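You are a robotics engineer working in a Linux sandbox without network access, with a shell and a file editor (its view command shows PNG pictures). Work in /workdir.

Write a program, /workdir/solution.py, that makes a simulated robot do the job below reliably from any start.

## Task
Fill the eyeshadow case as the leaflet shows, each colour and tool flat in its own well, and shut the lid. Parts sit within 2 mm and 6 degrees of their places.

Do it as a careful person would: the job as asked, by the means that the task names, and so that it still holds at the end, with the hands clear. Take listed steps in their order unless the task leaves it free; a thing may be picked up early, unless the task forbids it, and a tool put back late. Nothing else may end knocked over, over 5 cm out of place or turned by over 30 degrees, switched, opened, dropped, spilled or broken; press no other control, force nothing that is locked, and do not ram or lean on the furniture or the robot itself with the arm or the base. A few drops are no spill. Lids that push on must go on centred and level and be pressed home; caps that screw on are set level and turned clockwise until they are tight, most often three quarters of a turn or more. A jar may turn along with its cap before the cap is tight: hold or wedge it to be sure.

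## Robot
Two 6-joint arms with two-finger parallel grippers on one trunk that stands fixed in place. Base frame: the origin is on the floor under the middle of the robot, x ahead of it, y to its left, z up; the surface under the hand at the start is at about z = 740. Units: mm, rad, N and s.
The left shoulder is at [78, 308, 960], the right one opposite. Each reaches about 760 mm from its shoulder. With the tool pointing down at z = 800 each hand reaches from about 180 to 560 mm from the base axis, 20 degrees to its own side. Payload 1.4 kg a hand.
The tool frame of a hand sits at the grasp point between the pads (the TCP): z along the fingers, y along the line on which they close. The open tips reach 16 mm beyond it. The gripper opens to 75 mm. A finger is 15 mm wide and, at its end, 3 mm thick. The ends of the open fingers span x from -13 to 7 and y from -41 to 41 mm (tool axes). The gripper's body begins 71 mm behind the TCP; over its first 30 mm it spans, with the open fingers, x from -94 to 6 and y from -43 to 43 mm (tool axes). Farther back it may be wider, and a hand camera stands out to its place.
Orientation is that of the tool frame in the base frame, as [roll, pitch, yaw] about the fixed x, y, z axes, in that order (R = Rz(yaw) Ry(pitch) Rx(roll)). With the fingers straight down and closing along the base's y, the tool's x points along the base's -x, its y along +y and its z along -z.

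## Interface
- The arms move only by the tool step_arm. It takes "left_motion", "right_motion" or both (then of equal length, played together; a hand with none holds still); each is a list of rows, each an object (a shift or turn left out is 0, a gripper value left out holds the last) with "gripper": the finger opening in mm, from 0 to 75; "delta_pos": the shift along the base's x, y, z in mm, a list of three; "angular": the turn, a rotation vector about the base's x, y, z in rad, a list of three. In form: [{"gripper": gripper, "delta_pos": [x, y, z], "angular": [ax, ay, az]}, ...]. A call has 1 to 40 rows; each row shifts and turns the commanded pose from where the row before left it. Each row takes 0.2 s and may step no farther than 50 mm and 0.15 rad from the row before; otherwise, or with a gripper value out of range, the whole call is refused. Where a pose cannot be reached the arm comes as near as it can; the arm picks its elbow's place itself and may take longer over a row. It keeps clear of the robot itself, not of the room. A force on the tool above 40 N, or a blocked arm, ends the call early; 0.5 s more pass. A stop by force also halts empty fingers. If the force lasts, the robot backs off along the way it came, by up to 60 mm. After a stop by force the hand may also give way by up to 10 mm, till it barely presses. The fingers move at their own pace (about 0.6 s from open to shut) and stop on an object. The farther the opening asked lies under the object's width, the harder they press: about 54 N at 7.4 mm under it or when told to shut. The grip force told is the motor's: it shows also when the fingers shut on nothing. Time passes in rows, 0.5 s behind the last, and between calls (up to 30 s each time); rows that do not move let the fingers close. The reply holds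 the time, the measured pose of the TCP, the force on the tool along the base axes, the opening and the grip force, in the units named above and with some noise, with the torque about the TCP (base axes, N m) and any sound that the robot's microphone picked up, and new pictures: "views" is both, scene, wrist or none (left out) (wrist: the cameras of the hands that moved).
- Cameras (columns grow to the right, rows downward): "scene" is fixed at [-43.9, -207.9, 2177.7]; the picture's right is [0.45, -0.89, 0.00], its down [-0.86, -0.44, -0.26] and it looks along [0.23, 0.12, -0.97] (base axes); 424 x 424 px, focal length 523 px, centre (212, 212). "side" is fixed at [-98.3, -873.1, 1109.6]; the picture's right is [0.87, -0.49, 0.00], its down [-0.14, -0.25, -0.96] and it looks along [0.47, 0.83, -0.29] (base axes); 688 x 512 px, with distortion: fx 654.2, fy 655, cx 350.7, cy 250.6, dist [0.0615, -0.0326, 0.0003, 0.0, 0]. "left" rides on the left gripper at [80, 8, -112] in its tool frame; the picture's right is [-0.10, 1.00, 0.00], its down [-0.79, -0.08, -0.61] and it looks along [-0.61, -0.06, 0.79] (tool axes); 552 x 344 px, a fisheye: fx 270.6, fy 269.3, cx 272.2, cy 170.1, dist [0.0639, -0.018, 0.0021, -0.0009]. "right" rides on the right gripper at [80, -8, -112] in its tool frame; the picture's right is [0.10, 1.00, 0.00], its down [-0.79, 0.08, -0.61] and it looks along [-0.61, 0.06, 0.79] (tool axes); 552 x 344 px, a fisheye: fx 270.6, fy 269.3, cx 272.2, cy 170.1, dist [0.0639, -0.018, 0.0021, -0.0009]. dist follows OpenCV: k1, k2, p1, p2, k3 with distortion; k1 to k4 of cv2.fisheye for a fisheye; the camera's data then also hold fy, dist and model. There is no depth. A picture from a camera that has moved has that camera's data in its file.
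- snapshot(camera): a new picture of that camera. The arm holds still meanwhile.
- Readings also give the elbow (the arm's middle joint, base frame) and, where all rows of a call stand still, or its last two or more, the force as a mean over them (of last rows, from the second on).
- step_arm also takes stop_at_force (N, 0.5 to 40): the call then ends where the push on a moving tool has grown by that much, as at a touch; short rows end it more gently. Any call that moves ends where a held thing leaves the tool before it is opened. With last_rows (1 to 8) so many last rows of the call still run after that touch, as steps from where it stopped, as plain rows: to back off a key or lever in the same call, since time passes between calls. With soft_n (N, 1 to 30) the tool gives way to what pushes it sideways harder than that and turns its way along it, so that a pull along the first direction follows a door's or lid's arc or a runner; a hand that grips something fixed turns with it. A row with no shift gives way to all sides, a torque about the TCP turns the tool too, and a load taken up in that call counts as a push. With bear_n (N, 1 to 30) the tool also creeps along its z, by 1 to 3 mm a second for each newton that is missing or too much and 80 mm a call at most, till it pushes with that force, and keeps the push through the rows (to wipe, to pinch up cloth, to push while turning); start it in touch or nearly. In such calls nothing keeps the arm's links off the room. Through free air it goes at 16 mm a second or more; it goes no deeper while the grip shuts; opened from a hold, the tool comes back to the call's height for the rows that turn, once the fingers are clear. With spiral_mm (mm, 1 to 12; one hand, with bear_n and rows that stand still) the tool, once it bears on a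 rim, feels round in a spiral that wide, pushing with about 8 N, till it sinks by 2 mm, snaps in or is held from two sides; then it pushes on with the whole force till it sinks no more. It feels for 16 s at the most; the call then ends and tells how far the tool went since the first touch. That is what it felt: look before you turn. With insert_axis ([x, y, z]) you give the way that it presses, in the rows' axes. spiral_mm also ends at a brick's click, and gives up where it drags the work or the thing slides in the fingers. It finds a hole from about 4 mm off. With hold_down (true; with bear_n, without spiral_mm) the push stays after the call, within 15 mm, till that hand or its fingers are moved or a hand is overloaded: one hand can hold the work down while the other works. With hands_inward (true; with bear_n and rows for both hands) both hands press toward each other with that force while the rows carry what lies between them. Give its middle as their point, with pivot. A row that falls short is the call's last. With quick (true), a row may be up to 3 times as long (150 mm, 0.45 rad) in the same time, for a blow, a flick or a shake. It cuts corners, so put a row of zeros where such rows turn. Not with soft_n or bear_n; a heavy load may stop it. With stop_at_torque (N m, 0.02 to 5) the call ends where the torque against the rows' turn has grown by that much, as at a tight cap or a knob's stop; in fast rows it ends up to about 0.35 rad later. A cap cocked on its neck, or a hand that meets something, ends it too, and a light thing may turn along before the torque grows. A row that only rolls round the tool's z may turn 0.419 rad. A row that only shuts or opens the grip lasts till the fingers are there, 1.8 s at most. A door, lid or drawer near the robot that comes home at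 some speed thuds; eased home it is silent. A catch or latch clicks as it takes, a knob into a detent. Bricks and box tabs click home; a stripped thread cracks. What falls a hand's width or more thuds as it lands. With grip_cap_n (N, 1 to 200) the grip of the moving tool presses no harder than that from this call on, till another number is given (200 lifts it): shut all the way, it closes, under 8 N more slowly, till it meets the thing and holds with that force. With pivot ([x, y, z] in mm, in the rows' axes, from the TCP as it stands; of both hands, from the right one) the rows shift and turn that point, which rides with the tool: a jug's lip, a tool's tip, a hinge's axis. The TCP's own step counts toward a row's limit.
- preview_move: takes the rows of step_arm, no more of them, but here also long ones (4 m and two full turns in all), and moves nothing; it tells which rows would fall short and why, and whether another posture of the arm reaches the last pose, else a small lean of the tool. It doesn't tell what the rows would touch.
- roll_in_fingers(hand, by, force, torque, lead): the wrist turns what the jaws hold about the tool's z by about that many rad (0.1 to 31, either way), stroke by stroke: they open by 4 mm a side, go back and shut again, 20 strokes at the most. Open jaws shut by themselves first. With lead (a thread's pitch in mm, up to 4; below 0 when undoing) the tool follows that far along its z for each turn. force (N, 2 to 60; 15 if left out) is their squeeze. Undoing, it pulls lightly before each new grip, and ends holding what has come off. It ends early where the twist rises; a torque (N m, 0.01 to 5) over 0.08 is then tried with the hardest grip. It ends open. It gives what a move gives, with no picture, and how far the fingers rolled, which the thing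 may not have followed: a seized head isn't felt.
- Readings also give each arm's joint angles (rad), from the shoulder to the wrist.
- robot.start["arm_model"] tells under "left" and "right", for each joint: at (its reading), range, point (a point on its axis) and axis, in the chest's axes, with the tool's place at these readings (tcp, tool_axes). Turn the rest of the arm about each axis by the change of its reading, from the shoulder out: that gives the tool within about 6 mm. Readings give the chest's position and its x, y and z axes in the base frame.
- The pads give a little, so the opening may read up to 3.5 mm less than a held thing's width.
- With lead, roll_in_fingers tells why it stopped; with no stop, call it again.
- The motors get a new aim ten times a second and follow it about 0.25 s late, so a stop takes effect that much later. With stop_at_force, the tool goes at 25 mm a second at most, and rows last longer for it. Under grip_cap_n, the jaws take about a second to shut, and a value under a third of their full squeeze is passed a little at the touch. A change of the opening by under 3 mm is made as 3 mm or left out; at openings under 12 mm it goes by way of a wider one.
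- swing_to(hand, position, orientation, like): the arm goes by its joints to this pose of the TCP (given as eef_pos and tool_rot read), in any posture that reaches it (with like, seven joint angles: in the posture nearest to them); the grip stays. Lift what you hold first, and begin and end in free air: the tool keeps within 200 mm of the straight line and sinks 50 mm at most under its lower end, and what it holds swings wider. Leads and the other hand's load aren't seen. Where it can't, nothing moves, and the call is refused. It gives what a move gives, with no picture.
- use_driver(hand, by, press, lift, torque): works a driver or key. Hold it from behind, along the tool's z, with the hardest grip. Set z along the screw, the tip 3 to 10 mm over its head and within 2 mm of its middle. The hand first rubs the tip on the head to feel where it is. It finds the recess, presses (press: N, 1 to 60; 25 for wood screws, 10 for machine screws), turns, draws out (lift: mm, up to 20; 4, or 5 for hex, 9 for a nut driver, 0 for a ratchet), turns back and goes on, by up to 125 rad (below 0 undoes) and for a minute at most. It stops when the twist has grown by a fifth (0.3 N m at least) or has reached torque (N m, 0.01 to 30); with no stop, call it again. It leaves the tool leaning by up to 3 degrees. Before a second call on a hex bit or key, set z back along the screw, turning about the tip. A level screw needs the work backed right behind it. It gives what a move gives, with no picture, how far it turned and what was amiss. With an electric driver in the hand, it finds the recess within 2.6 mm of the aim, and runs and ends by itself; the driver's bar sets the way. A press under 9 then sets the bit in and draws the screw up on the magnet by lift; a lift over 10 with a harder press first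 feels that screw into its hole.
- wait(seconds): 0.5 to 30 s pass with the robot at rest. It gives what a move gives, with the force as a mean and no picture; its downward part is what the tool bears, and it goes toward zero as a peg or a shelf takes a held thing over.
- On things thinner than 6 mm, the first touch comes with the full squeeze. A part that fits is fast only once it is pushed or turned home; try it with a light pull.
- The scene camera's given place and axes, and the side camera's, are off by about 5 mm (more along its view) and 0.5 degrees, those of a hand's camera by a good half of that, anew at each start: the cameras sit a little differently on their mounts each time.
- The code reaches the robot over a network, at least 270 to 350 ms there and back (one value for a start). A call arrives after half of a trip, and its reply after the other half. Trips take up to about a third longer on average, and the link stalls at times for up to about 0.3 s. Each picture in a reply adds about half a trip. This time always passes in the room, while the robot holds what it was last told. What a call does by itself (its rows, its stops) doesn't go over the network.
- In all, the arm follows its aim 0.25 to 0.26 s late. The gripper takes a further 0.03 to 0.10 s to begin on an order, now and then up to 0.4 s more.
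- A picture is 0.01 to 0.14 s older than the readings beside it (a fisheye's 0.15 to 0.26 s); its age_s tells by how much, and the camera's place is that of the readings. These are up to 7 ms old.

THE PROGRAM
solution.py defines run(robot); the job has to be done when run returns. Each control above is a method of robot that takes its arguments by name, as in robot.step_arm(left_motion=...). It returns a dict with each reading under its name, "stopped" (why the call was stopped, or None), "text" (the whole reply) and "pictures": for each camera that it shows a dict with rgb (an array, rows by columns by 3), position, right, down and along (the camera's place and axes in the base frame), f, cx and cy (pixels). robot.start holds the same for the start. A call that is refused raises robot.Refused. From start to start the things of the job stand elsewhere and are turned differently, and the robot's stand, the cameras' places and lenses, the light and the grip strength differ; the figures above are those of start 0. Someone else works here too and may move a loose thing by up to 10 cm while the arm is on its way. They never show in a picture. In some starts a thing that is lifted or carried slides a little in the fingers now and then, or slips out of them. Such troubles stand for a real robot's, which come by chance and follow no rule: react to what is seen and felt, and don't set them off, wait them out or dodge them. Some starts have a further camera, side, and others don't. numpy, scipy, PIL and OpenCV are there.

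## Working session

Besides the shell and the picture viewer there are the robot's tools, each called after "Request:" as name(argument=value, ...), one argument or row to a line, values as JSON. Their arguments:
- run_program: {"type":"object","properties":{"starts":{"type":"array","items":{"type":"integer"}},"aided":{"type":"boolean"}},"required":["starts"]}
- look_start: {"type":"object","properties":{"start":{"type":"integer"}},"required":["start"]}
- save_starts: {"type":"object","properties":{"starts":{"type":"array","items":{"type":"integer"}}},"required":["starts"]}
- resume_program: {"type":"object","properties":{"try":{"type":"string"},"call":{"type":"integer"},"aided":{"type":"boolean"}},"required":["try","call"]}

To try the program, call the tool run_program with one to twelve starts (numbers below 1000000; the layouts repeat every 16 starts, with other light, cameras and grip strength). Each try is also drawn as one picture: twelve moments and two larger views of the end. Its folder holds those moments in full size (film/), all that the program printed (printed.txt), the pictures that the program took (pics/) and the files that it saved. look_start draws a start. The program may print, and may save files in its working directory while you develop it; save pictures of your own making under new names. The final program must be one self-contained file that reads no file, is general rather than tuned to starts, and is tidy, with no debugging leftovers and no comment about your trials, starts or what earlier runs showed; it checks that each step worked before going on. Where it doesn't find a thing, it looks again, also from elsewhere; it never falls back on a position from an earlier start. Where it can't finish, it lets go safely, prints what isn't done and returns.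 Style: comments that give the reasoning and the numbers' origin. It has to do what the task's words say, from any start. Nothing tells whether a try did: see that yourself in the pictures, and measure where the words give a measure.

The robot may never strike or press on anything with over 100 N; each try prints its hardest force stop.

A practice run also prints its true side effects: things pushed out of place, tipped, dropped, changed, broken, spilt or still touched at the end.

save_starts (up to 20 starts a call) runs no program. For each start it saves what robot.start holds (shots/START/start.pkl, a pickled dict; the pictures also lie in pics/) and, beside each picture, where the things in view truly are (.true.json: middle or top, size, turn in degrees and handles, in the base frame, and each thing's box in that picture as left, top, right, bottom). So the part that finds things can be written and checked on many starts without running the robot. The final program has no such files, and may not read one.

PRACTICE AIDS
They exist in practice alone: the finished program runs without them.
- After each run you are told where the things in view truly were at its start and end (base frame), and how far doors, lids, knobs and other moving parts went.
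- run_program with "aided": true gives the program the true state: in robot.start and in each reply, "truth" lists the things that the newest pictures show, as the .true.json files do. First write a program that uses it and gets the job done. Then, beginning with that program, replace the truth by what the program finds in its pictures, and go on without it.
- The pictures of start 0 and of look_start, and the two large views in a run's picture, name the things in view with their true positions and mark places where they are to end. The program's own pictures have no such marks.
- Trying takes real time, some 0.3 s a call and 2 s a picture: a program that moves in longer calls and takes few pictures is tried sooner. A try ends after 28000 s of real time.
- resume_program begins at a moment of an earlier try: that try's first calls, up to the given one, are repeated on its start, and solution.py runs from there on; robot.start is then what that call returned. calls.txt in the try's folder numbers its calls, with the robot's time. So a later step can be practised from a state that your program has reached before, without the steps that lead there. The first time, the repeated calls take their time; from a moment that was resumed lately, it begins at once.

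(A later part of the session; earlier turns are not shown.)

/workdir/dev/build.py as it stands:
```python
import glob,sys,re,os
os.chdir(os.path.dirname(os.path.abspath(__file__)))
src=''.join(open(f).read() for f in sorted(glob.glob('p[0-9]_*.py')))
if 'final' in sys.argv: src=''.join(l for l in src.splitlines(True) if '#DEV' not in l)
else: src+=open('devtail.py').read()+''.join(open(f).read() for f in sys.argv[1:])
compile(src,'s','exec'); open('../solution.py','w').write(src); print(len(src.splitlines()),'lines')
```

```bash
    def look_at(self, arm, target, distance=175, facing=(), unlike=(), opening=None):
        """A picture of a place. The camera should see the sides `facing`, and not from the directions `unlike`."""
        place, _ = arm.mount()
        width = arm.opening if opening is None else opening
        options = []
        for yaw in arm.bearing(target) + rad([0, -30, 30, -60, 60, -90, 90, -110, 110]):
            for pitch in rad([0, 15, 30, 42, -18, -36]):
                R = tool_axes(yaw, pitch)
                # The picture is free of the fingers up to 29 degrees from the tool's axis, and wide to the sides.
                for aside in (0, -0.5, 0.5):
                    sight = R @ unit([-0.33, aside, 1])
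                    for far in (1, 1.25, 1.6, 2.1):
                        p = target - sight * distance * far - R @ place
                        cost = 3 * (far - 1) + abs(aside) + 0.2 * abs(wrap(yaw - arm.bearing(target)))
                        cost += sum(12 * max(0, 0.75 + sight @ n) for n in facing)
                        cost += sum(14 * max(0, 0.5 - np.linalg.norm(sight - unit(target - eye))) for eye in unlike)
                        options += [(cost, p, R)] * int(22 < p[2] < 260)
        best = (np.inf,)
        for cost, p, R in sorted(options, key=lambda option: option[0]):
            if cost > best[0]:
                break
            cost += 0.5 * arm.effort(p, R)
            if cost < best[0]:
                best = min(best, (cost + 2 * self.room.crowding(p - 10 * UP, R, width), p, R), key=lambda option: option[0])
        if best[0] == np.inf:
            raise Stuck("there is no clear place to look from")
        self.travel(arm, *best[1:], opening)
        return self.look(arm)
E
cat > p7_plan.py <<'E'


# ---------------------------------------------------------------- choosing grips and places

def axes_from(y, z):
    return np.c_[np.cross(y, z), y, z]


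class Grip:
    """A tool pose (p, R) that takes a thing at the pose `found`, and the thing's width and pose in the fingers."""

    def __init__(self, arm, shape, found, p, R, width, cost, kind):
        self.arm, self.shape, self.found, self.p, self.R = arm, shape, found, p, R
        self.width, self.cost, self.kind = width, cost, kind
        self.hold(*found, p, R)

    def hold(self, at, axes, p, R):
        self.at, self.axes = (at - p) @ R, R.T @ axes

    def tool(self, at, axes):
        """The tool's pose when the thing has this one."""
        R = axes @ self.axes.T
        return at - R @ self.at, R

    def thing(self):
        """The thing's pose now."""
        p, R = self.arm.pose()
        return p + R @ self.at, R @ self.axes


def bite(fit, at, normal, R, width):
    """Where the tool, turned so, gets the most of a thing's side between its pads: the place, and a cost."""
    middle = at - normal * HEIGHT / 2
    down = unit(-UP + R[2, 1] * R[:, 1])
    points = np.concatenate([finger_points(width), finger_points(width + fit.shape.slack)]) @ R.T
    starts = middle - R @ [1, 0, TIP] + np.arange(-7, 7.1)[:, None] * np.cross(down, R[:, 1])
    X = starts[:, None] + points
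    sunk = fit.floor == WELL_Z
    deepest = np.minimum((X[..., 2] - ground(X, 2) - (0.3 if sunk else 2.0)).min(1) / -down[2], 4)
    if fit.flat:
        deepest = np.minimum(deepest, ((X - at) @ normal).min(1) + HEIGHT - fit.shape.bare)
    places = starts + deepest[:, None] * down
    x, _, z = np.moveaxis((middle + np.arange(-4, 4.1)[:, None] * normal - places[:, None]) @ R, -1, 0)
    # How far points up the thing's side lie within the pad, whose rear edge slants by 48 degrees.
    depth = np.minimum.reduce([TIP - z, 6.2 - x, 0.74 * (x + 4.3) + 0.67 * (TIP - z)])
    held = np.clip(0.4 + depth / 3, 0, 1).sum(1) - 0.01 * np.abs(x[:, 4] - 1)
    if fit.shape.tool and not sunk:
        held -= 2 * np.maximum(2.3 - depth[:, 4], 0)
    best = held.argmax()
    return places[best], np.inf if held[best] < 1.8 else 0.8 * max(0, 5.5 - held[best]) ** 2


def grips(room, arm, fit):
    """All ways for an arm to take a thing by two opposite sides."""
    shape = fit.shape
    if shape.tool:
        # A round handle can be taken with any lean about its axis.
        frames = [fit.R @ turn([lean, 0, 0]) for lean in rad([0, 9, -9, 17, -17, 24, -24, 30, -30, 36, -36])]
        sides = [(axes, way * axes[:, 1], HEIGHT, way) for axes in frames for way in (-1, 1)]
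        pitches = [0, 12, 24, 35, -12, -24]
    else:
        spin = arm.bearing(fit.p) - np.arctan2(fit.R[1, 0], fit.R[0, 0]) if shape.round and fit.flat else 0.0
        count = 24 if shape.round else 4
        sides = [(fit.R, fit.R @ heading(spin + 2 * np.pi * k / count), 2 * shape.half[k % 2], 0 if shape.round else k)
                 for k in range(count)]
        pitches = [0, 7, 14, 21, 27, 33, 38, 43, 47, 50, -10, -20, -30, -38] if fit.flat else np.arange(-135, 136, 15)
    for axes, y, width, kind in sides:
        at = fit.p + (axes[:, 2] - fit.R[:, 2]) * HEIGHT / 2
        for pitch in pitches:
            R = axes_from(y, turn(-y * rad(pitch)) @ -axes[:, 2])
            if R[2, 2] > -0.5 or abs(y[2]) > 0.6 or arm.effort(at - R[:, 2] * TIP - 8 * heading(arm.bearing(at)), R) == np.inf:
                continue
            p, cost = bite(fit, at, axes[:, 2], R, width)
            cost += arm.effort(p, R)
            if cost < np.inf:
                cost += room.crowding(p, R, width + shape.slack, fit.p, low=True)
            if cost < np.inf:
                yield Grip(arm, shape, (at, axes), p, R, width, cost, (kind, pitch))


def lowest(shape, at, axes, z):
    """The place `at`, raised or lowered till the thing's lowest point is at height z."""
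    return at + UP * (z - shape.hull(at, axes)[:, 2].min())


def entries(room, grip, name):
    """Ways to hold a thing level in its well, best first: (cost, its axes there)."""
    shape, arm, seat = grip.shape, grip.arm, WELL[name]
    if shape.round:
        facing = np.arctan2(*(grip.axes.T @ [0, 1, 0])[1::-1]) - np.pi / 2
        spins = arm.bearing(seat) + rad([0, -20, 20, -45, 45, -70, 70, -90, 90]) - facing
    else:
        spins = rad([-90] if shape.tool else [-90, 90])
    found = []
    for spin in spins:
        axes = turn([0, 0, spin])
        p, R = grip.tool(seat, axes)
        cost = arm.effort(p, R)
        # At least the lowest millimetre has to get into the well before the fingertips meet the case.
        if cost < np.inf and (p + finger_points(grip.width) @ R.T)[:, 2].min() > WELL_Z + 1.0:
            found.append((cost + room.crowding(p, R, grip.width + 8, seat, low=True), axes))
    return sorted((f for f in found if f[0] < np.inf), key=lambda f: f[0])


def resting_places(room, arms, goal, fit):
    """Free spots on the board for a thing, and their cost by how well one arm reaches both them and the goal."""
    x, y = np.meshgrid(np.arange(-82, 171, 21.0), np.arange(-315, 316, 21.0))
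    X = np.stack([x.ravel(), y.ravel(), np.full(x.size, BOARD_Z + HEIGHT)], 1)
    size = fit.shape.half[0] if fit.shape.round else np.linalg.norm(fit.shape.half)
    gap = np.minimum.reduce([room.gap(X, fit.p), outside(X, -CASE, CASE), 10 - outside(X, *BOARD)]) - size
    far = np.min([np.maximum(np.linalg.norm((X - a.base())[:, :2], axis=1), np.linalg.norm((goal - a.base())[:2])) for a in arms], 0)
    cost = (np.maximum(far - 470, 0) / 70) ** 2 + np.linalg.norm(X - fit.p, axis=1) / 300 + 3 * np.maximum(0, 1 - gap / 35) ** 2
    return X[gap > 12], cost[gap > 12]


def landings(fit):
    """The tilts of a thing's seen side at which it may be let go, each with a cost.

    Up to 45 degrees it falls flat. A pan that lies face down cannot be turned that far in one go, since the hand
    only swings through some 90 degrees over the board; it is first stood on its rim, where it has 18 degrees' grace.
    """
    flat = [(tilt, (tilt / 20) ** 2) for tilt in ([0] if fit.flat and fit.name != "metal" else [0, 15, -15, 30, -30, 45, -45])]
    if fit.name != "metal":
        return flat
    upright = [(way * tilt, 5 + ((tilt - 90) / 7) ** 2) for way in (-1, 1) for tilt in (80, 85, 90)]
    return [(180 + tilt, cost) for tilt, cost in flat] + (upright if fit.tilt < 1.3 else [])


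def lay_downs(room, grip, spots, tilts):
    """Ways to set a held thing down on the board with one of these tilts, best first: (cost, its place, its axes)."""
    arm, shape, found = grip.arm, grip.shape, []
    places, costs = spots
    reach = np.linalg.norm((places - arm.base())[:, :2], axis=1)
    normal = grip.axes[:, 2]
    for tilt, extra in tilts:
        # The thing's normal lies in the plane of the pads; the tool's pitch sets its tilt.
        pitch = wrap(np.arctan2(normal[0], -normal[2]) + rad(tilt))
        if not rad(-48) < pitch < rad(54):
            continue
        middle = 380 + 160 * np.sin(pitch)
        for k in np.argsort(costs + (np.maximum(np.abs(reach - middle) - 100, 0) / 50) ** 2)[:4]:
            for yaw in arm.bearing(places[k]) + rad([0, -45, 45, -90, 90]):
                axes = tool_axes(yaw, pitch) @ grip.axes
                at = lowest(shape, places[k], axes, BOARD_Z)
                p, R = grip.tool(at, axes)
                drop = max(0, BOARD_Z + 0.5 - (p + finger_points(grip.width) @ R.T)[:, 2].min())
                cost = costs[k] + 0.5 * arm.effort(p, R) + 0.3 * drop + extra
                if cost < min(f[0] for f in found + [(np.inf,)]):
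                    found.append((cost + room.crowding(p + drop * UP, R, grip.width + 12, at, low=True), at + drop * UP, axes))
    return sorted((f for f in found if f[0] < np.inf), key=lambda f: f[0])
E
cat > p8_job.py <<'E'


# ---------------------------------------------------------------- seeing where things are

class Finder(Mover):
    """The arms as carriers of their cameras, and a memory of what these have seen."""

    def __init__(self, robot):
        super().__init__(robot)
        self.seen = []  # for each loose thing its possible poses, best first
        self.done = {}  # the things seen to sit in their wells

    def set_up(self):
        for arm in self.arms:
            self.park(arm)
        for _ in range(3):
            p, yaw, leaflet, score = find_station(self.robot.snapshot(camera="scene")["pictures"]["scene"])
            if score > 0.45:
                break
        else:
            raise Stuck("the case is not in the scene camera's picture")
        LOG('station', p, yaw, leaflet, score) #DEV
        for arm in self.arms:
            arm.origin, arm.yaw = p, yaw
        self.room = Room(leaflet, [arm.base() for arm in self.arms])
        for arm in self.arms:
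            self.calibrate(arm)

    def calibrate(self, arm):
        """Learn the arm's and the camera's errors: from the fingers over the light board, then from the case."""
        def from_above(x, y, z, yaw, opening, pitch=0):
            p = np.array([x, y * arm.side, z], float)
            poses = [(p, tool_axes(arm.bearing(p) + yaw * arm.side, rad(a))) for a in range(pitch, 50, 4)]
            self.travel(arm, *min(poses, key=lambda pose: arm.effort(*pose)), opening)
            return self.look(arm)

        fingers = [from_above(-30, 250, 110, 0.3, 75)]
        self.grip(arm, 30)
        fingers.append(self.look(arm))
        arm.find_fingers(fingers[0])
        cases = []
        for stop in ((0, 70, 130, 0, 45), (-10, 60, 75, 0.8, 45), (0, 40, 70, -0.5, 45), (-10, 110, 65, 1.3, 45),
                     (10, 100, 100, -1.0, 45), (30, 10, 60, 0.2, 45, 24), (20, 130, 50, 0.4, 45)):
            cases.append(from_above(*stop))
            arm.find_case(cases[-1], 40 if len(cases) == 1 else 16)
            arm.calibrate(cases, fingers, (14, 8, 5))
        misfit = arm.calibrate(cases, fingers, (3, 3))
        LOG('calibrated', arm.name, misfit, arm.errors) #DEV
        if misfit > 1.0:
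            raise Stuck(f"the {arm.name} camera does not agree with its arm")
        arm.learnt = arm.errors.copy()
        for view in fingers[:1] + cases[::2]:
            arm.place(view)
            view.board = board_colour(view) if board_colour(view) is not None else view.board
            self.note(view)
        for x, y in ((200, 250), (-70, 280), (-90, 90)):
            self.note(self.look_at(arm, np.array([x, y * arm.side, BOARD_Z]), 270))

    def note(self, view, near=None, radius=0.0):
        """Enter the things in a picture, or those round a place; better sights replace earlier ones of the same spot."""
        found = [fits for fits in find_pans(view, near, radius) + find_tools(view)
                 if all(np.linalg.norm(fits[0].p - fit.p) > 5 for fit in self.done.values())]
        for fits in found:
            # The leaflet's drawings and the robot's own parts can look like pans.
            fits[0].doubt += 3 * (self.room.fixed(fits[0].p) < -3)
            same = [old for old in self.seen if np.linalg.norm(old[0].p - fits[0].p) < 14]
            if all(fits[0].doubt < old[0].doubt + 1.5 * (near is not None) for old in same):
                self.seen = [old for old in self.seen if all(old is not s for s in same)] + [fits]
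        self.forget()
        LOG('note', [(f[0].name, *f[0].p.round().astype(int).tolist(), round(np.degrees(f[0].tilt)), str(round(f[0].doubt, 1))) for f in found if f[0].doubt < 5]) #DEV
        return found

    def forget(self, place=None):
        """Drop what was seen at a place, and renew the list of what the hands must keep off."""
        if place is not None:
            self.seen = [fits for fits in self.seen if np.linalg.norm((fits[0].p - place)[:2]) > 14]
        best = {fit.name: fit for fit in sorted((fits[0] for fits in self.seen), key=lambda f: -f.doubt)} | self.done
        self.room.loose = [f[0] for f in self.seen if f[0].doubt < (5 if f[0] is best[f[0].name] else 3)] + [*self.done.values()]

    def nearer_arm(self, p):
        return min(self.arms, key=lambda arm: np.linalg.norm((p - arm.base())[:2]) - 60 * (arm is self.busy))

    def inspect(self, fits):
        """Look at a thing from near, and from a second side if one picture leaves its pose open. None if it is gone."""
        arm, sights = self.nearer_arm(fits[0].p), []
        arm.errors = arm.learnt.copy()
        for _ in range(3):
            place, rivals = fits[0].p, [f for f in fits if f.cost < fits[0].cost + 12]
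            self.forget(place)
            self.room.loose.append(fits[0])
            view = self.look_at(arm, place, facing=[f.R[:, 2] for f in rivals[:2]], unlike=[s.view.p for s in sights or fits[0].sights],
                                opening=max(arm.opening, 45))
            new = [f for f in self.note(view, place, 110) if np.linalg.norm(f[0].p - place) < 16]
            if not new:
                return None
            new = min(new, key=lambda f: f[0].doubt + (f[0].name != fits[0].name))
            sights = [s for s in sights if new[0].shape is fits[0].shape] + new[0].sights[-1:]
            if len(sights) == 1:
                if new[0].flat and fits[0].flat and new[0].name == fits[0].name != "metal" and new[0].floor == fits[0].floor:
                    return new[0]
                fits = new
                continue
            joint = [rest(f.shape, sights, f.p, f.R) for f in new + ([] if new[0].shape.tool else fits)]
            fits = sorted((named(f) for f in joint if f), key=lambda f: f.cost) or new
            if fits[0].support > 0.7 and fits[0].name != "well":
                self.forget(place)
                self.seen.append(fits[:1])
                self.forget()
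                return fits[0]
            fits, sights = new, sights[-1:]
        return fits[0]

    def search(self, last):
        """Pictures of all the table within reach, beginning where a thing was last known to be; then from other sides."""
        places = [np.array([x, y, BOARD_Z]) for x in (-150, -20, 110, 240) for y in np.arange(-420, 421, 140.0)]
        places = [p for p in places if self.room.fixed(p + 12 * UP) > -30 and min(np.linalg.norm(p - a.base()) for a in self.arms) < 760]
        places = [last] * 2 + sorted(places, key=lambda p: np.linalg.norm(p - last))
        eyes = []
        for place in places * 2:
            arm = self.nearer_arm(place)
            arm.errors = arm.learnt.copy()
            try:
                view = self.look_at(arm, place, 215, unlike=[eye for at, eye in eyes if at is place], opening=max(arm.opening, 45))
            except Stuck:
                continue
            eyes.append((place, view.p))
            yield view

    def find(self, name, last):
        """A thing's pose from near; or that of a pan of its shape which shows only its metal back."""
        views, limit = self.search(last), 4.0
        for _ in range(80):
            spots = [fits for fits in self.seen if fits[0].shape is SHAPE[name] and fits[0].name in (name, "metal")]
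            spots = sorted(spots, key=lambda fits: fits[0].doubt + 1.5 * (fits[0].name != name))
            if spots and spots[0][0].doubt + 1.5 * (spots[0][0].name != name) < limit:
                last = spots[0][0].p
                try:
                    fit = self.inspect(spots[0])
                except Stuck:
                    self.forget(last)
                    continue
                if fit and fit.shape is SHAPE[name] and fit.name in (name, "metal") and fit.doubt < 5:
                    return fit
                if fit and fit.name in (name, "metal"):
                    self.forget(fit.p)
                if fit is None and spots[0][0].doubt < 3:
                    views = self.search(last)
                continue
            view = next(views, None)
            if view is None:
                break
            self.note(view)
            limit = min(limit + 0.25, 7)
        raise Stuck(f"the {name} is not to be seen")

    def sits(self, view, name):
        """Whether a picture shows a thing in its well. There it has 1 mm of play; on the rim it would be tilted."""
        shape, seat = SHAPE[name], WELL[name]
        fit = follow(view, shape, seat, turn([0, 0, -np.pi / 2]), (5, 3, 2.5), np.array([3, 3, 1.5, 10, 10, 4]), size_doubt(name))
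        if fit is None or fit.sights[0].shown < 0.6:
            LOG('sits?', name, 'no outline', fit and fit.sights[0].shown) #DEV
            return False
        off = fit.p - seat
        LOG('sits?', name, off, np.degrees(fit.R[:, 2]), np.degrees(fit.R[0, 0]), named(fit).name, fit.doubt, fit.grow, fit.support) #DEV
        if named(fit).name != name or np.linalg.norm(off[:2]) > 2.0 or abs(off[2]) > 1.6 or fit.tilt > 0.07:
            return False
        self.forget(seat)
        self.done[name] = fit
        self.forget()
        return True


def size_doubt(name):
    """How far off a face's outline may be, in mm: the palest powders merge with the bright rim round them."""
    return 0.3 if name in ("white", "pearl", "metal") else 0.06


# ---------------------------------------------------------------- the job

SQUEEZE = 6.0  # mm under a thing's width: some 35 N


class Job(Finder):
    def __init__(self, robot):
        super().__init__(robot)
        self.held = None

    def plan(self, fit):
        """The best grip, and whether it leads to the well or first to a spot on the board."""
        spots = resting_places(self.room, self.arms, WELL.get(fit.name, fit.p), fit)
        best = (np.inf, None, False)
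        for arm in self.arms:
            after = {}
            for grip in sorted(grips(self.room, arm, fit), key=lambda g: g.cost):
                cost = grip.cost + 0.7 * (arm is not self.busy)
                if cost > best[0]:
                    break
                if grip.kind not in after:
                    ways = entries(self.room, grip, fit.name) if fit.flat and fit.name in WELL else []
                    after[grip.kind] = (ways[0][0] if ways else np.inf, True)
                    if after[grip.kind][0] > 3.5 and cost + 3.5 < best[0]:
                        aside = lay_downs(self.room, grip, spots, landings(fit))
                        after[grip.kind] = min(after[grip.kind], (aside[0][0] + 3.5 if aside else np.inf, False))
                if cost + after[grip.kind][0] < best[0]:
                    best = (cost + after[grip.kind][0], grip, after[grip.kind][1])
        LOG('plan', fit.name, best[0], best[1] and (best[1].arm.name, best[1].kind, best[1].cost), best[2]) #DEV
        return best[1], best[2]

    def take(self, grip, fit):
        """Close the fingers on a thing and lift it. False if it has moved away, or is not held."""
        arm, shape, (at, axes) = grip.arm, grip.shape, grip.found
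        arm.errors = arm.learnt.copy()
        back = unit(UP - grip.R[:, 2]) * max(22, shape.hull(at, axes)[:, 2].max() - (grip.p + TIP * grip.R[:, 2])[2] + 14)
        self.travel(arm, grip.p + back, grip.R, grip.width + shape.slack)
        view = self.look(arm)
        if shape.tool or unit(view.p - at) @ axes[:, 2] > 0.35:
            # This picture counts most: it shares the arm's small errors with the grip itself.
            spread = np.array([5, 5, 1.0, 1.5, 1.5, 5]) if fit.flat else np.array([4, 4, 1.5, 3, 3, 3])
            now = follow(view, shape, at, axes, (10, 6, 3.5, 2.5), spread, size_doubt(fit.name))
            if now is None or name_clash(now, fit.name):
                LOG('gone', now and now.name) #DEV
                self.forget(fit.p)
                self.note(view, fit.p, 130)
                return False
            turned = turn_of(now.R @ axes.T)
            LOG('take', at, now.p - at, np.degrees(turned), now.support, now.grow) #DEV
            at, axes = now.p, turn(turned * UP * (not shape.round) if fit.flat else turned) @ axes
        p, R = grip.tool(at, axes)
        for _ in range(4):
            miss = self.settle(arm, p, R)
            if np.linalg.norm(miss[:2]) < 2.0 and abs(miss[2]) < (0.7 if shape.tool else 1.1):
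                break
        self.grip(arm, grip.width - SQUEEZE)
        LOG('closed', arm.width, arm.squeeze, arm.pose()[0] - p) #DEV
        self.forget(fit.p)
        self.held = grip
        if self.holding():
            grip.hold(at, axes, *arm.pose())
            self.feel(self.look(arm), fit.name, 0.5)
            self.glide(arm, p + back, R)
        if not self.holding():
            self.let_go(shape.slack, back)
        return self.held is not None

    def holding(self):
        """The pads give, so that the opening reads up to 3.5 mm under the width; empty, they shut by SQUEEZE."""
        return bool(self.held) and -4.2 < self.held.arm.width - self.held.width < 2.5 and self.held.arm.squeeze > 4

    def let_go(self, slack, away):
        arm = self.held.arm
        p, R = arm.pose()
        self.grip(arm, self.held.width + slack)
        self.held = None
        self.glide(arm, p + away, R)

    def feel(self, view, name, spread):
        """Measure how the thing sits in the fingers. The pads centre it and square it to themselves."""
        grip, shape = self.held, self.held.shape
        normal = unit(grip.axes[:, 2] * [1, 0, 1])
        long = unit(np.cross(np.cross(normal, grip.axes[:, 0]), normal))
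        if not shape.round:
            long = np.array([0, np.sign(long[1]), 0]) if abs(long[1]) > 0.7 else unit(long * [1, 0, 1])
        p, R = grip.arm.pose()
        at, axes = p + R @ (grip.at * [1, 0, 1]), R @ np.c_[long, np.cross(normal, long), normal]
        grip.hold(at, axes, p, R)
        if not shape.tool and unit(view.p - at) @ axes[:, 2] < 0.35:
            return False
        fit = follow(view, shape, at, axes, (10, 6, 3.5, 2.5), np.array([3, 3, spread, 5, 5, 2]), size_doubt(name))
        if fit is None:
            LOG('not felt') #DEV
            return False
        grip.hold(fit.p, fit.R, p, R)
        LOG('held', grip.at, grip.axes[:, 2], 'moved', fit.p - at, np.degrees(turn_of(fit.R @ axes.T)), 'grow', fit.grow, fit.support) #DEV
        return True

    def sunk(self, seat, tag): #DEV
        at, axes = self.held.thing() #DEV
        u = turn([0, 0, self.held.arm.bearing(seat)]) #DEV
        LOG(' ', tag, 'rt', (at - seat + WELL_Z * UP) @ u, 'xy', (at - seat)[:2], 'tilt', np.degrees(axes[:2, 2]).round(1), 'yaw', np.degrees(axes[0, 0]), 'tips', (self.held.arm.pose()[0] + finger_points(self.held.width) @ self.held.arm.pose()[1].T)[:, 2].min()) #DEV

    def peck(self, seat, axes, tries):
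        """Lower the level thing onto its well till it goes in. It has 0.9 mm of play, about the arm's scatter."""
        grip, arm = self.held, self.held.arm
        rim = seat - WELL_Z * UP
        p, R = grip.tool(rim, axes)
        # It is in when it has sunk by over half of what the well and the fingertips allow.
        enough = -0.55 * min(-WELL_Z, (p + finger_points(grip.width) @ R.T)[:, 2].min())
        shift = np.zeros(3)
        for _ in range(tries):
            miss = self.settle(arm, p + shift, R, beyond=4.0)
            self.sunk(seat, 'peck') #DEV
            off = grip.thing()[0] - rim
            if off[2] > enough and self.holding():
                # On the rim: slide it toward the middle. The soft arm needs a long lead for that.
                slide = -unit(off * [1, 1, 0])
                goal = arm.nearest(p + 5 * slide - 5 * UP, R)
                self.send(arm, np.linspace(arm.aim, goal + arm.lead(goal - arm.q), 6)[1:], still=1, learn=0)
                self.sunk(seat, 'slide') #DEV
                shift -= 0.35 * off * [1, 1, 0]
                off = grip.thing()[0] - rim
            if not self.holding():
                return False
            if off[2] < enough:
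                return True
        return False

    def insert(self, name):
        """Carry the held thing to its well and leave it there. False if it is lost or does not go in."""
        grip, arm, seat = self.held, self.held.arm, WELL[name]
        for attempt in range(4):
            ways = entries(self.room, grip, name)
            if not ways:
                return False
            if attempt == 0:
                self.travel(arm, *grip.tool(seat + 22 * UP, ways[0][1]))
            if self.holding():
                self.settle(arm, *grip.tool(seat + 10 * UP, ways[0][1]))
            if not self.holding():
                return False
            view = self.look(arm)
            arm.trim(view)
            LOG('trim', arm.pose()[0] - arm.pose(errors=arm.learnt)[0]) #DEV
            self.feel(view, name, 1.0)
            ways = entries(self.room, grip, name)
            if ways and self.peck(seat, ways[0][1], 3):
                self.let_go(8, 24 * UP)
                return True
            if not self.holding():
                return False
        return False

    def put_down(self, fit):
        """Set the held thing on a free spot of the board, face up if the hand can turn that far."""
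        grip, arm = self.held, self.held.arm
        self.glide(arm, arm.pose()[0] + UP * max(0, 32 - arm.pose()[0][2]), arm.pose()[1])
        spots = resting_places(self.room, self.arms, WELL.get(fit.name, fit.p), fit)
        fit.flat = False
        ways = lay_downs(self.room, grip, spots, landings(fit))
        if not ways:
            raise Stuck(f"there is no room to set the {fit.name} down")
        _, at, axes = ways[0]
        p, R = grip.tool(at, axes)
        LOG('put down', at, axes[:, 2], ways[0][0]) #DEV
        self.travel(arm, p + 24 * UP, R)
        for _ in range(2):
            if not self.holding() or abs(self.settle(arm, p, R)[2]) < 1.5:
                break
        self.let_go(12, 34 * unit(UP - arm.pose()[1][:, 2]))

    def fill(self, name):
        last = np.array([60, 240 if SHAPE[name].round else -260, BOARD_Z])
        for _ in range(10):
            fit = self.find(name, last)
            last = fit.p
            LOG('found', fit.name, fit.p, fit.R[:, 2], fit.floor, fit.flat, fit.doubt) #DEV
            if fit.name == name and np.linalg.norm(fit.p - WELL[name]) < 5:
                arm = self.busy
                arm.trim(fit.sights[-1].view)
                if self.sits(fit.sights[-1].view, name):
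                    return
            grip, direct = self.plan(fit)
            if grip is None:
                raise Stuck(f"no hand can take the {name}")
            if not self.take(grip, fit):
                continue
            if direct and self.insert(name):
                view = self.look(grip.arm)
                grip.arm.trim(view)
                if self.sits(view, name):
                    return
                self.note(view, WELL[name], 40)
            elif self.holding():
                self.put_down(fit)
            else:
                LOG('LOST', grip.arm.pose()[0], grip.arm.width) #DEV
                self.let_go(grip.shape.slack, 20 * UP)
            last = grip.arm.pose()[0] * [1, 1, 0]
        raise Stuck(f"the {name} does not go into its well")

    def do(self):
        self.set_up()
        for name in WELL:
            try:
                self.fill(name)
                LOG('DONE', name) #DEV
            except Stuck as why:
                print(why)
                LOG('FAILED', name, why) #DEV
        if self.busy:
            self.park(self.busy)


def name_clash(fit, name):
    """Whether a face is plainly of another colour than was thought."""
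    return not fit.shape.tool and named(fit).name != name and fit.doubt < 3


def run(robot):
    Job(robot).do()
E
python3 - <<'E'
s=open('/workdir/dev/devtail.py').read()
a=s.index('def SHOW'); b=s.index('class _Rec')
s=s[:a]+s[b:]
open('/workdir/dev/devtail.py','w').write(s)
s=open('/workdir/dev/t_plan.py').read()
s=s.replace("g,d=j.plan(f,n);","g,d=j.plan(f);").replace("except Stuck as e: out.append(n+':NONE')","except AttributeError as e: out.append(f'{n}:NONE{f.p.round()}')")
s=s.replace("    j.room.loose=","""    for n,x in (('pencil',86.3),('applicator',131.8),('brush',177)):
        f=Fit.__new__(Fit); f.shape=SHAPE[n]; f.R=turn([0,0,-np.pi/2]); f.p=np.array([x,-236.5,6.7]); f.flat=True; f.floor=REST_Z; f.name=n; F[n]=f
    j.room.loose=""")
s=s.replace("a.origin=p","a.origin,a.yaw=p,yaw").replace("c=np.array(t['centre'])-p;","c=turn([0,0,-yaw])@(np.array(t['centre'])-p);").replace("rad(t['yaw'])]","rad(t['yaw'])-yaw]")
s=s.replace("f.floor=f.p[2]-9; f.name=n;","f.floor=f.p[2]-9; f.name=n; f.tilt=0;").replace("print(s,","print(s,p,round(yaw,2),")
s=s.replace("""out.append(f"{n}:{g.arm.name[0]}{g.kind[1]}{'' if d else '*'}({g.cost:.1f},{time.time()-t:.1f}s)")""","""out.append(f"{n[:3]}:{g.arm.name[0]}{g.kind[1]}{'' if d else '*'}"+(f"({g.cost:.0f})" if g.cost>2 else ''))""")
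open('/workdir/dev/t_plan.py','w').write(s)
E
cd /workdir/dev; (python3 t_plan.py 0 1 2 3 4 5 6 7 > /tmp/a.txt 2>&1 &  python3 t_plan.py 8 9 10 11 12 13 14 15 > /tmp/b.txt 2>&1; wait); cat /tmp/a.txt /tmp/b.txt
```

```text
0 [ 384.  -110.   759.6] 0.0 whi:l0 yel:l27 ora:r0 red:l21 pin:l27 pur:l38 gre:l0 tea:l0 blu:l0 gre:l14 bla:r27 ros:r0 bro:r0 pen:r0 app:r0 bru:r12
1 [392.  -98.  759.6] 0.01 whi:l0 yel:l7 red:l21 pur:l47(7) gre:l0 tea:r0 gre:l43(4) bro:l21 bla:r0 pea:r7 ros:r0 pen:r0 app:r0 bru:r12
2 [440.  -20.  759.6] -0.02 yellow:NONE[314. 265. -10.] red:l14 pin:l21 pur:l33 tea:l0 blu:l0 gre:l27 bro:l14 bla:l21 pea:r33 cha:r21 ros:r14 pen:r12 app:r12 bru:r12
3 [336.  -60.  759.6] 0.0 yel:l27 ora:l0 red:l0 pin:l14 pur:l21 gre:l0 tea:l0 gre:l0 bro:l0 pea:r0 cha:r0 ros:r0 pen:r0 app:r0 bru:r12
4 [330.    0.  759.6] 0.0 whi:l0 yel:l0 ora:l0 red:l0 pur:l0 tea:l0 blu:l0 gre:l21 bro:l0 bla:l0 pea:r14 cha:r0 bro:r0 pen:r0 app:r0 bru:r12
5 [496.  -62.  759.6] -0.01 whi:l21 yel:l33 red:l33 pin:l38 pur:l43 gre:l21 tea:l0 gre:l21 bro:l27 pea:r33 cha:r27 ros:r21 pen:r12 app:r12 bru:r0
6 [340.  -60.  759.6] -0.01 whi:l0 yel:l0 ora:l0 red:l0 pin:l14 pur:l21 blu:l0 gre:l0 bro:l0 bla:l14 pea:r0 ros:r0 bro:r0 pen:r0 app:r0 bru:r12
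7 [ 394.  -102.   759.6] 0.01 whi:l0 yel:l7 red:r0 pur:l38 gre:l0 blu:l0 gre:l27 bla:l33 pea:r7 cha:r0 bro:r0 pen:r0 app:r0 bru:r12
8 [ 392.  -116.   759.6] -0.01 whi:l0 yel:l14 ora:l14 red:l21 pur:l38 gre:l0 tea:l0 blu:l0 gre:l21 bro:r0 pea:r7 cha:r0 ros:r0 pen:r0 app:r0 bru:r12
9 [ 390.  -116.   759.6] 0.0 whi:l0 yel:l38 ora:l14 red:r14 pin:l33 gre:l0 tea:l0 blu:l0 gre:l21 bla:r0 ros:r0 pen:r0 app:r0 bru:r12
10 [ 500.  -108.   759.6] 0.01 yel:l47(3) purple:NONE[249. 307. -10.] gre:l0 tea:l21 blu:r27 gre:l33 pea:r27 cha:r27 ros:r14 bro:r0 pen:r12 app:r12 bru:r0(2)
11 [438.   40.  759.6] 0.0 whi:l0 yel:l21 ora:l0 pin:l0 pur:l38 gre:l0 tea:l0 blu:l0 gre:l47(5) bro:l0 bla:l0 pea:r43(2) cha:r33 ros:r21 bro:r7 pen:r0 app:r24 bru:r12
12 [404.  -60.  759.6] 0.0 whi:l0 yel:l0 ora:l0 red:l14 pin:l21 pur:l27 gre:l0 tea:l0 gre:l21 bro:r0 bla:r0 pea:r14 cha:r7 pen:r0 app:r0 bru:r12
13 [ 438.  -152.   759.6] 0.01 whi:r14 yel:l27 ora:r21 red:l33 pin:r0 pur:l47(2) gre:l14 tea:l14 grey:NONE[286. 244. -10.] bro:r0 bla:r0 pea:r7 ros:r0 bro:r0 pen:r0 app:r12 bru:r12
14 [ 386.  -110.   759.6] 0.0 whi:l0 yel:l0 ora:r0 pin:r27 pur:r27 blu:r0 gre:l33 bro:l21 pea:r0 ros:r0 bro:r0 pen:r0 app:r0 bru:r12
15 [344.  -62.  759.6] 0.0 whi:l0 yel:l0 red:l0 pin:l14 pur:l21 tea:l0 gre:l0 bro:r0 bla:r0 cha:r0 ros:r0 pen:r0 app:r0 bru:r12
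```

```bash
cd /workdir && python3 dev/build.py
```

```text
1682 lines
```

Request:
run_program(
  starts=[0,6,12],
  aided=true,
)

```text
start 0: the program ran to its end; ended at 7022 s after 2780 calls; force stops 0; side effects: none; picture: runs/010_start0/film.png
truly, at the start (base frame, mm): white eyeshadow pan middle [409.0, 74.0, 756.0], turned -85.0 degrees; yellow eyeshadow pan middle [584.0, 82.0, 756.0], turned 83.0 degrees; orange eyeshadow pan middle [306.0, 136.0, 756.0], turned -116.0 degrees; red eyeshadow pan middle [473.0, 132.0, 756.0], turned -11.0 degrees; pink eyeshadow pan middle [459.0, 210.0, 756.0], turned -121.0 degrees; purple eyeshadow pan middle [583.0, 199.0, 756.0], turned 98.0 degrees; green eyeshadow pan middle [473.0, 74.0, 756.0], turned 26.0 degrees; teal eyeshadow pan middle [361.0, 93.0, 756.0], turned 172.0 degrees; blue eyeshadow pan middle [288.0, 212.0, 756.0], turned 119.0 degrees; grey eyeshadow pan middle [548.0, 154.0, 756.0], turned 86.0 degrees; brown eyeshadow pan middle [271.0, 28.0, 751.0], turned 13.0 degrees; black eyeshadow pan middle [409.0, 170.0, 756.0], turned -106.0 degrees; deep pearl pan middle [290.0, -457.0, 754.0], turned 44.0 degrees; deep champagne pan middle [358.0, -453.0, 755.0], turned 158.0 degrees; deep rose pan middle [351.0, -350.0, 756.0], turned 84.0 degrees; deep bronze pan middle [447.0, -443.0, 756.0], turned -169.0 degrees
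truly, at the end (base frame, mm): white eyeshadow pan middle [402.0, -4.0, 760.0], turned -143.0 degrees; yellow eyeshadow pan middle [402.0, -47.0, 760.0], turned 55.0 degrees; orange eyeshadow pan middle [402.0, -88.0, 760.0], turned -125.0 degrees; red eyeshadow pan middle [473.0, 132.0, 756.0], turned -11.0 degrees; pink eyeshadow pan middle [402.0, -173.0, 760.0], turned 89.0 degrees; purple eyeshadow pan middle [322.0, -317.0, 756.0], turned 119.0 degrees; green eyeshadow pan middle [436.0, 78.0, 756.0], turned 144.0 degrees; teal eyeshadow pan middle [358.0, 70.0, 756.0], turned 138.0 degrees; blue eyeshadow pan middle [359.0, -88.0, 760.0], turned -111.0 degrees; grey eyeshadow pan middle [362.0, -126.0, 764.0], turned -62.0 degrees; brown eyeshadow pan middle [268.0, 28.0, 750.0], turned 13.0 degrees; black eyeshadow pan middle [333.0, -389.0, 756.0], turned -130.0 degrees; deep pearl pan middle [411.0, -376.0, 756.0], turned 78.0 degrees; deep champagne pan middle [445.0, -78.0, 760.0], turned 90.0 degrees; deep rose pan middle [445.0, -141.0, 760.0], turned 90.0 degrees; deep bronze pan middle [446.0, -204.0, 760.0], turned -90.0 degrees
the applicator does not go into its well
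the pencil does not go into its well
the pearl does not go into its well
the champagne does not go into its well
the red does not go into its well
the pink does not go into its well
the purple does not go into its well
the green does not go into its well
the teal does not go into its well
the blue does not go into its well
the grey does not go into its well
the brown does not go into its well
the black does not go into its well

start 6: the program ran to its end; ended at 9759 s after 3850 calls; force stops 0; side effects: none; picture: runs/010_start6/film.png
truly, at the start (base frame, mm): white eyeshadow pan middle [434.0, 152.0, 756.0], turned 26.0 degrees; yellow eyeshadow pan middle [487.0, 240.0, 756.0], turned 63.0 degrees; orange eyeshadow pan middle [294.0, 249.0, 756.0], turned 148.0 degrees; red eyeshadow pan middle [258.0, 195.0, 756.0], turned 75.0 degrees; pink eyeshadow pan middle [558.0, 276.0, 756.0], turned -137.0 degrees; purple eyeshadow pan middle [552.0, 210.0, 756.0], turned 115.0 degrees; green eyeshadow pan middle [503.0, 289.0, 751.0], turned 51.0 degrees; teal eyeshadow pan middle [222.0, 103.0, 751.0], turned -112.0 degrees; blue eyeshadow pan middle [314.0, 142.0, 756.0], turned -155.0 degrees; grey eyeshadow pan middle [527.0, 116.0, 756.0], turned 27.0 degrees; brown eyeshadow pan middle [360.0, 176.0, 756.0], turned 173.0 degrees; black eyeshadow pan middle [249.0, 278.0, 756.0], turned 89.0 degrees; deep pearl pan middle [350.0, -364.0, 756.0], turned -44.0 degrees; deep champagne pan middle [246.0, -409.0, 752.0], turned -171.0 degrees; deep rose pan middle [246.0, -255.0, 756.0], turned -161.0 degrees; deep bronze pan middle [275.0, -334.0, 756.0], turned 19.0 degrees
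truly, at the end (base frame, mm): white eyeshadow pan middle [409.0, 127.0, 756.0], turned -84.0 degrees; yellow eyeshadow pan middle [355.0, 2.0, 763.0], turned 137.0 degrees; orange eyeshadow pan middle [357.0, -40.0, 760.0], turned 148.0 degrees; red eyeshadow pan middle [358.0, -83.0, 760.0], turned 21.0 degrees; pink eyeshadow pan middle [451.0, 123.0, 756.0], turned -9.0 degrees; purple eyeshadow pan middle [552.0, 210.0, 756.0], turned 115.0 degrees; green eyeshadow pan middle [486.0, 298.0, 745.0], turned 61.0 degrees; teal eyeshadow pan middle [215.0, 103.0, 745.0], turned -123.0 degrees; blue eyeshadow pan middle [315.0, -42.0, 762.0], turned -19.0 degrees; grey eyeshadow pan middle [313.0, -69.0, 765.0], turned 131.0 degrees; brown eyeshadow pan middle [318.0, 187.0, 756.0], turned 114.0 degrees; black eyeshadow pan middle [249.0, 278.0, 756.0], turned 89.0 degrees; deep pearl pan middle [365.0, -354.0, 756.0], turned 80.0 degrees; deep champagne pan middle [399.0, -29.0, 760.0], turned 91.0 degrees; deep rose pan middle [401.0, -92.0, 760.0], turned -88.0 degrees; deep bronze pan middle [411.0, -152.0, 765.0], turned 89.0 degrees
the applicator does not go into its well
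the pencil does not go into its well
the pearl does not go into its well
no hand can take the rose
the bronze does not go into its well
the white does not go into its well
the yellow does not go into its well
the orange does not go into its well
the red does not go into its well
the pink does not go into its well
the purple does not go into its well
the green does not go into its well
the teal does not go into its well
the blue does not go into its well
the grey does not go into its well
the brown does not go into its well
the black does not go into its well

start 12: the program ran to its end; ended at 7955 s after 3100 calls; force stops 0; side effects: none; picture: runs/010_start12/film.png
truly, at the start (base frame, mm): white eyeshadow pan middle [402.0, 188.0, 756.0], turned 113.0 degrees; yellow eyeshadow pan middle [528.0, 218.0, 756.0], turned 9.0 degrees; orange eyeshadow pan middle [452.0, 185.0, 756.0], turned 34.0 degrees; red eyeshadow pan middle [355.0, 250.0, 756.0], turned 63.0 degrees; pink eyeshadow pan middle [351.0, 193.0, 756.0], turned -135.0 degrees; purple eyeshadow pan middle [537.0, 124.0, 756.0], turned 137.0 degrees; green eyeshadow pan middle [473.0, 124.0, 756.0], turned 26.0 degrees; teal eyeshadow pan middle [283.0, 198.0, 756.0], turned -172.0 degrees; blue eyeshadow pan middle [450.0, 290.0, 751.0], turned -129.0 degrees; grey eyeshadow pan middle [594.0, 193.0, 756.0], turned 14.0 degrees; brown eyeshadow pan middle [304.0, 114.0, 756.0], turned -86.0 degrees; black eyeshadow pan middle [365.0, 110.0, 756.0], turned -100.0 degrees; deep pearl pan middle [480.0, -393.0, 756.0], turned 4.0 degrees; deep champagne pan middle [438.0, -254.0, 756.0], turned -105.0 degrees; deep rose pan middle [319.0, -403.0, 756.0], turned -115.0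 degrees; deep bronze pan middle [385.0, -407.0, 754.0], turned 76.0 degrees
truly, at the end (base frame, mm): white eyeshadow pan middle [402.0, 50.0, 760.0], turned 109.0 degrees; yellow eyeshadow pan middle [402.0, 9.0, 760.0], turned 20.0 degrees; orange eyeshadow pan middle [400.0, -33.0, 760.0], turned -135.0 degrees; red eyeshadow pan middle [397.0, -74.0, 763.0], turned -86.0 degrees; pink eyeshadow pan middle [381.0, -213.0, 756.0], turned -149.0 degrees; purple eyeshadow pan middle [397.0, -174.0, 765.0], turned -58.0 degrees; green eyeshadow pan middle [329.0, -252.0, 756.0], turned -67.0 degrees; teal eyeshadow pan middle [252.0, 192.0, 753.0], turned 144.0 degrees; blue eyeshadow pan middle [357.0, -49.0, 765.0], turned -124.0 degrees; grey eyeshadow pan middle [518.0, 214.0, 756.0], turned 108.0 degrees; brown eyeshadow pan middle [321.0, 196.0, 756.0], turned -46.0 degrees; black eyeshadow pan middle [355.0, -163.0, 764.0], turned -116.0 degrees; deep pearl pan middle [445.0, 39.0, 760.0], turned 89.0 degrees; deep champagne pan middle [444.0, -24.0, 760.0], turned -92.0 degrees; deep rose pan middle [443.0, -87.0, 760.0], turned 89.0 degrees; deep bronze pan middle [442.0, -150.0, 760.0], turned -92.0 degrees
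the pencil does not go into its well
the rose does not go into its well
the orange does not go into its well
the red does not go into its well
the pink does not go into its well
the purple does not go into its well
the green does not go into its well
the teal is not to be seen
the blue does not go into its well
the grey does not go into its well
the brown does not go into its well
the black does not go into its well
```

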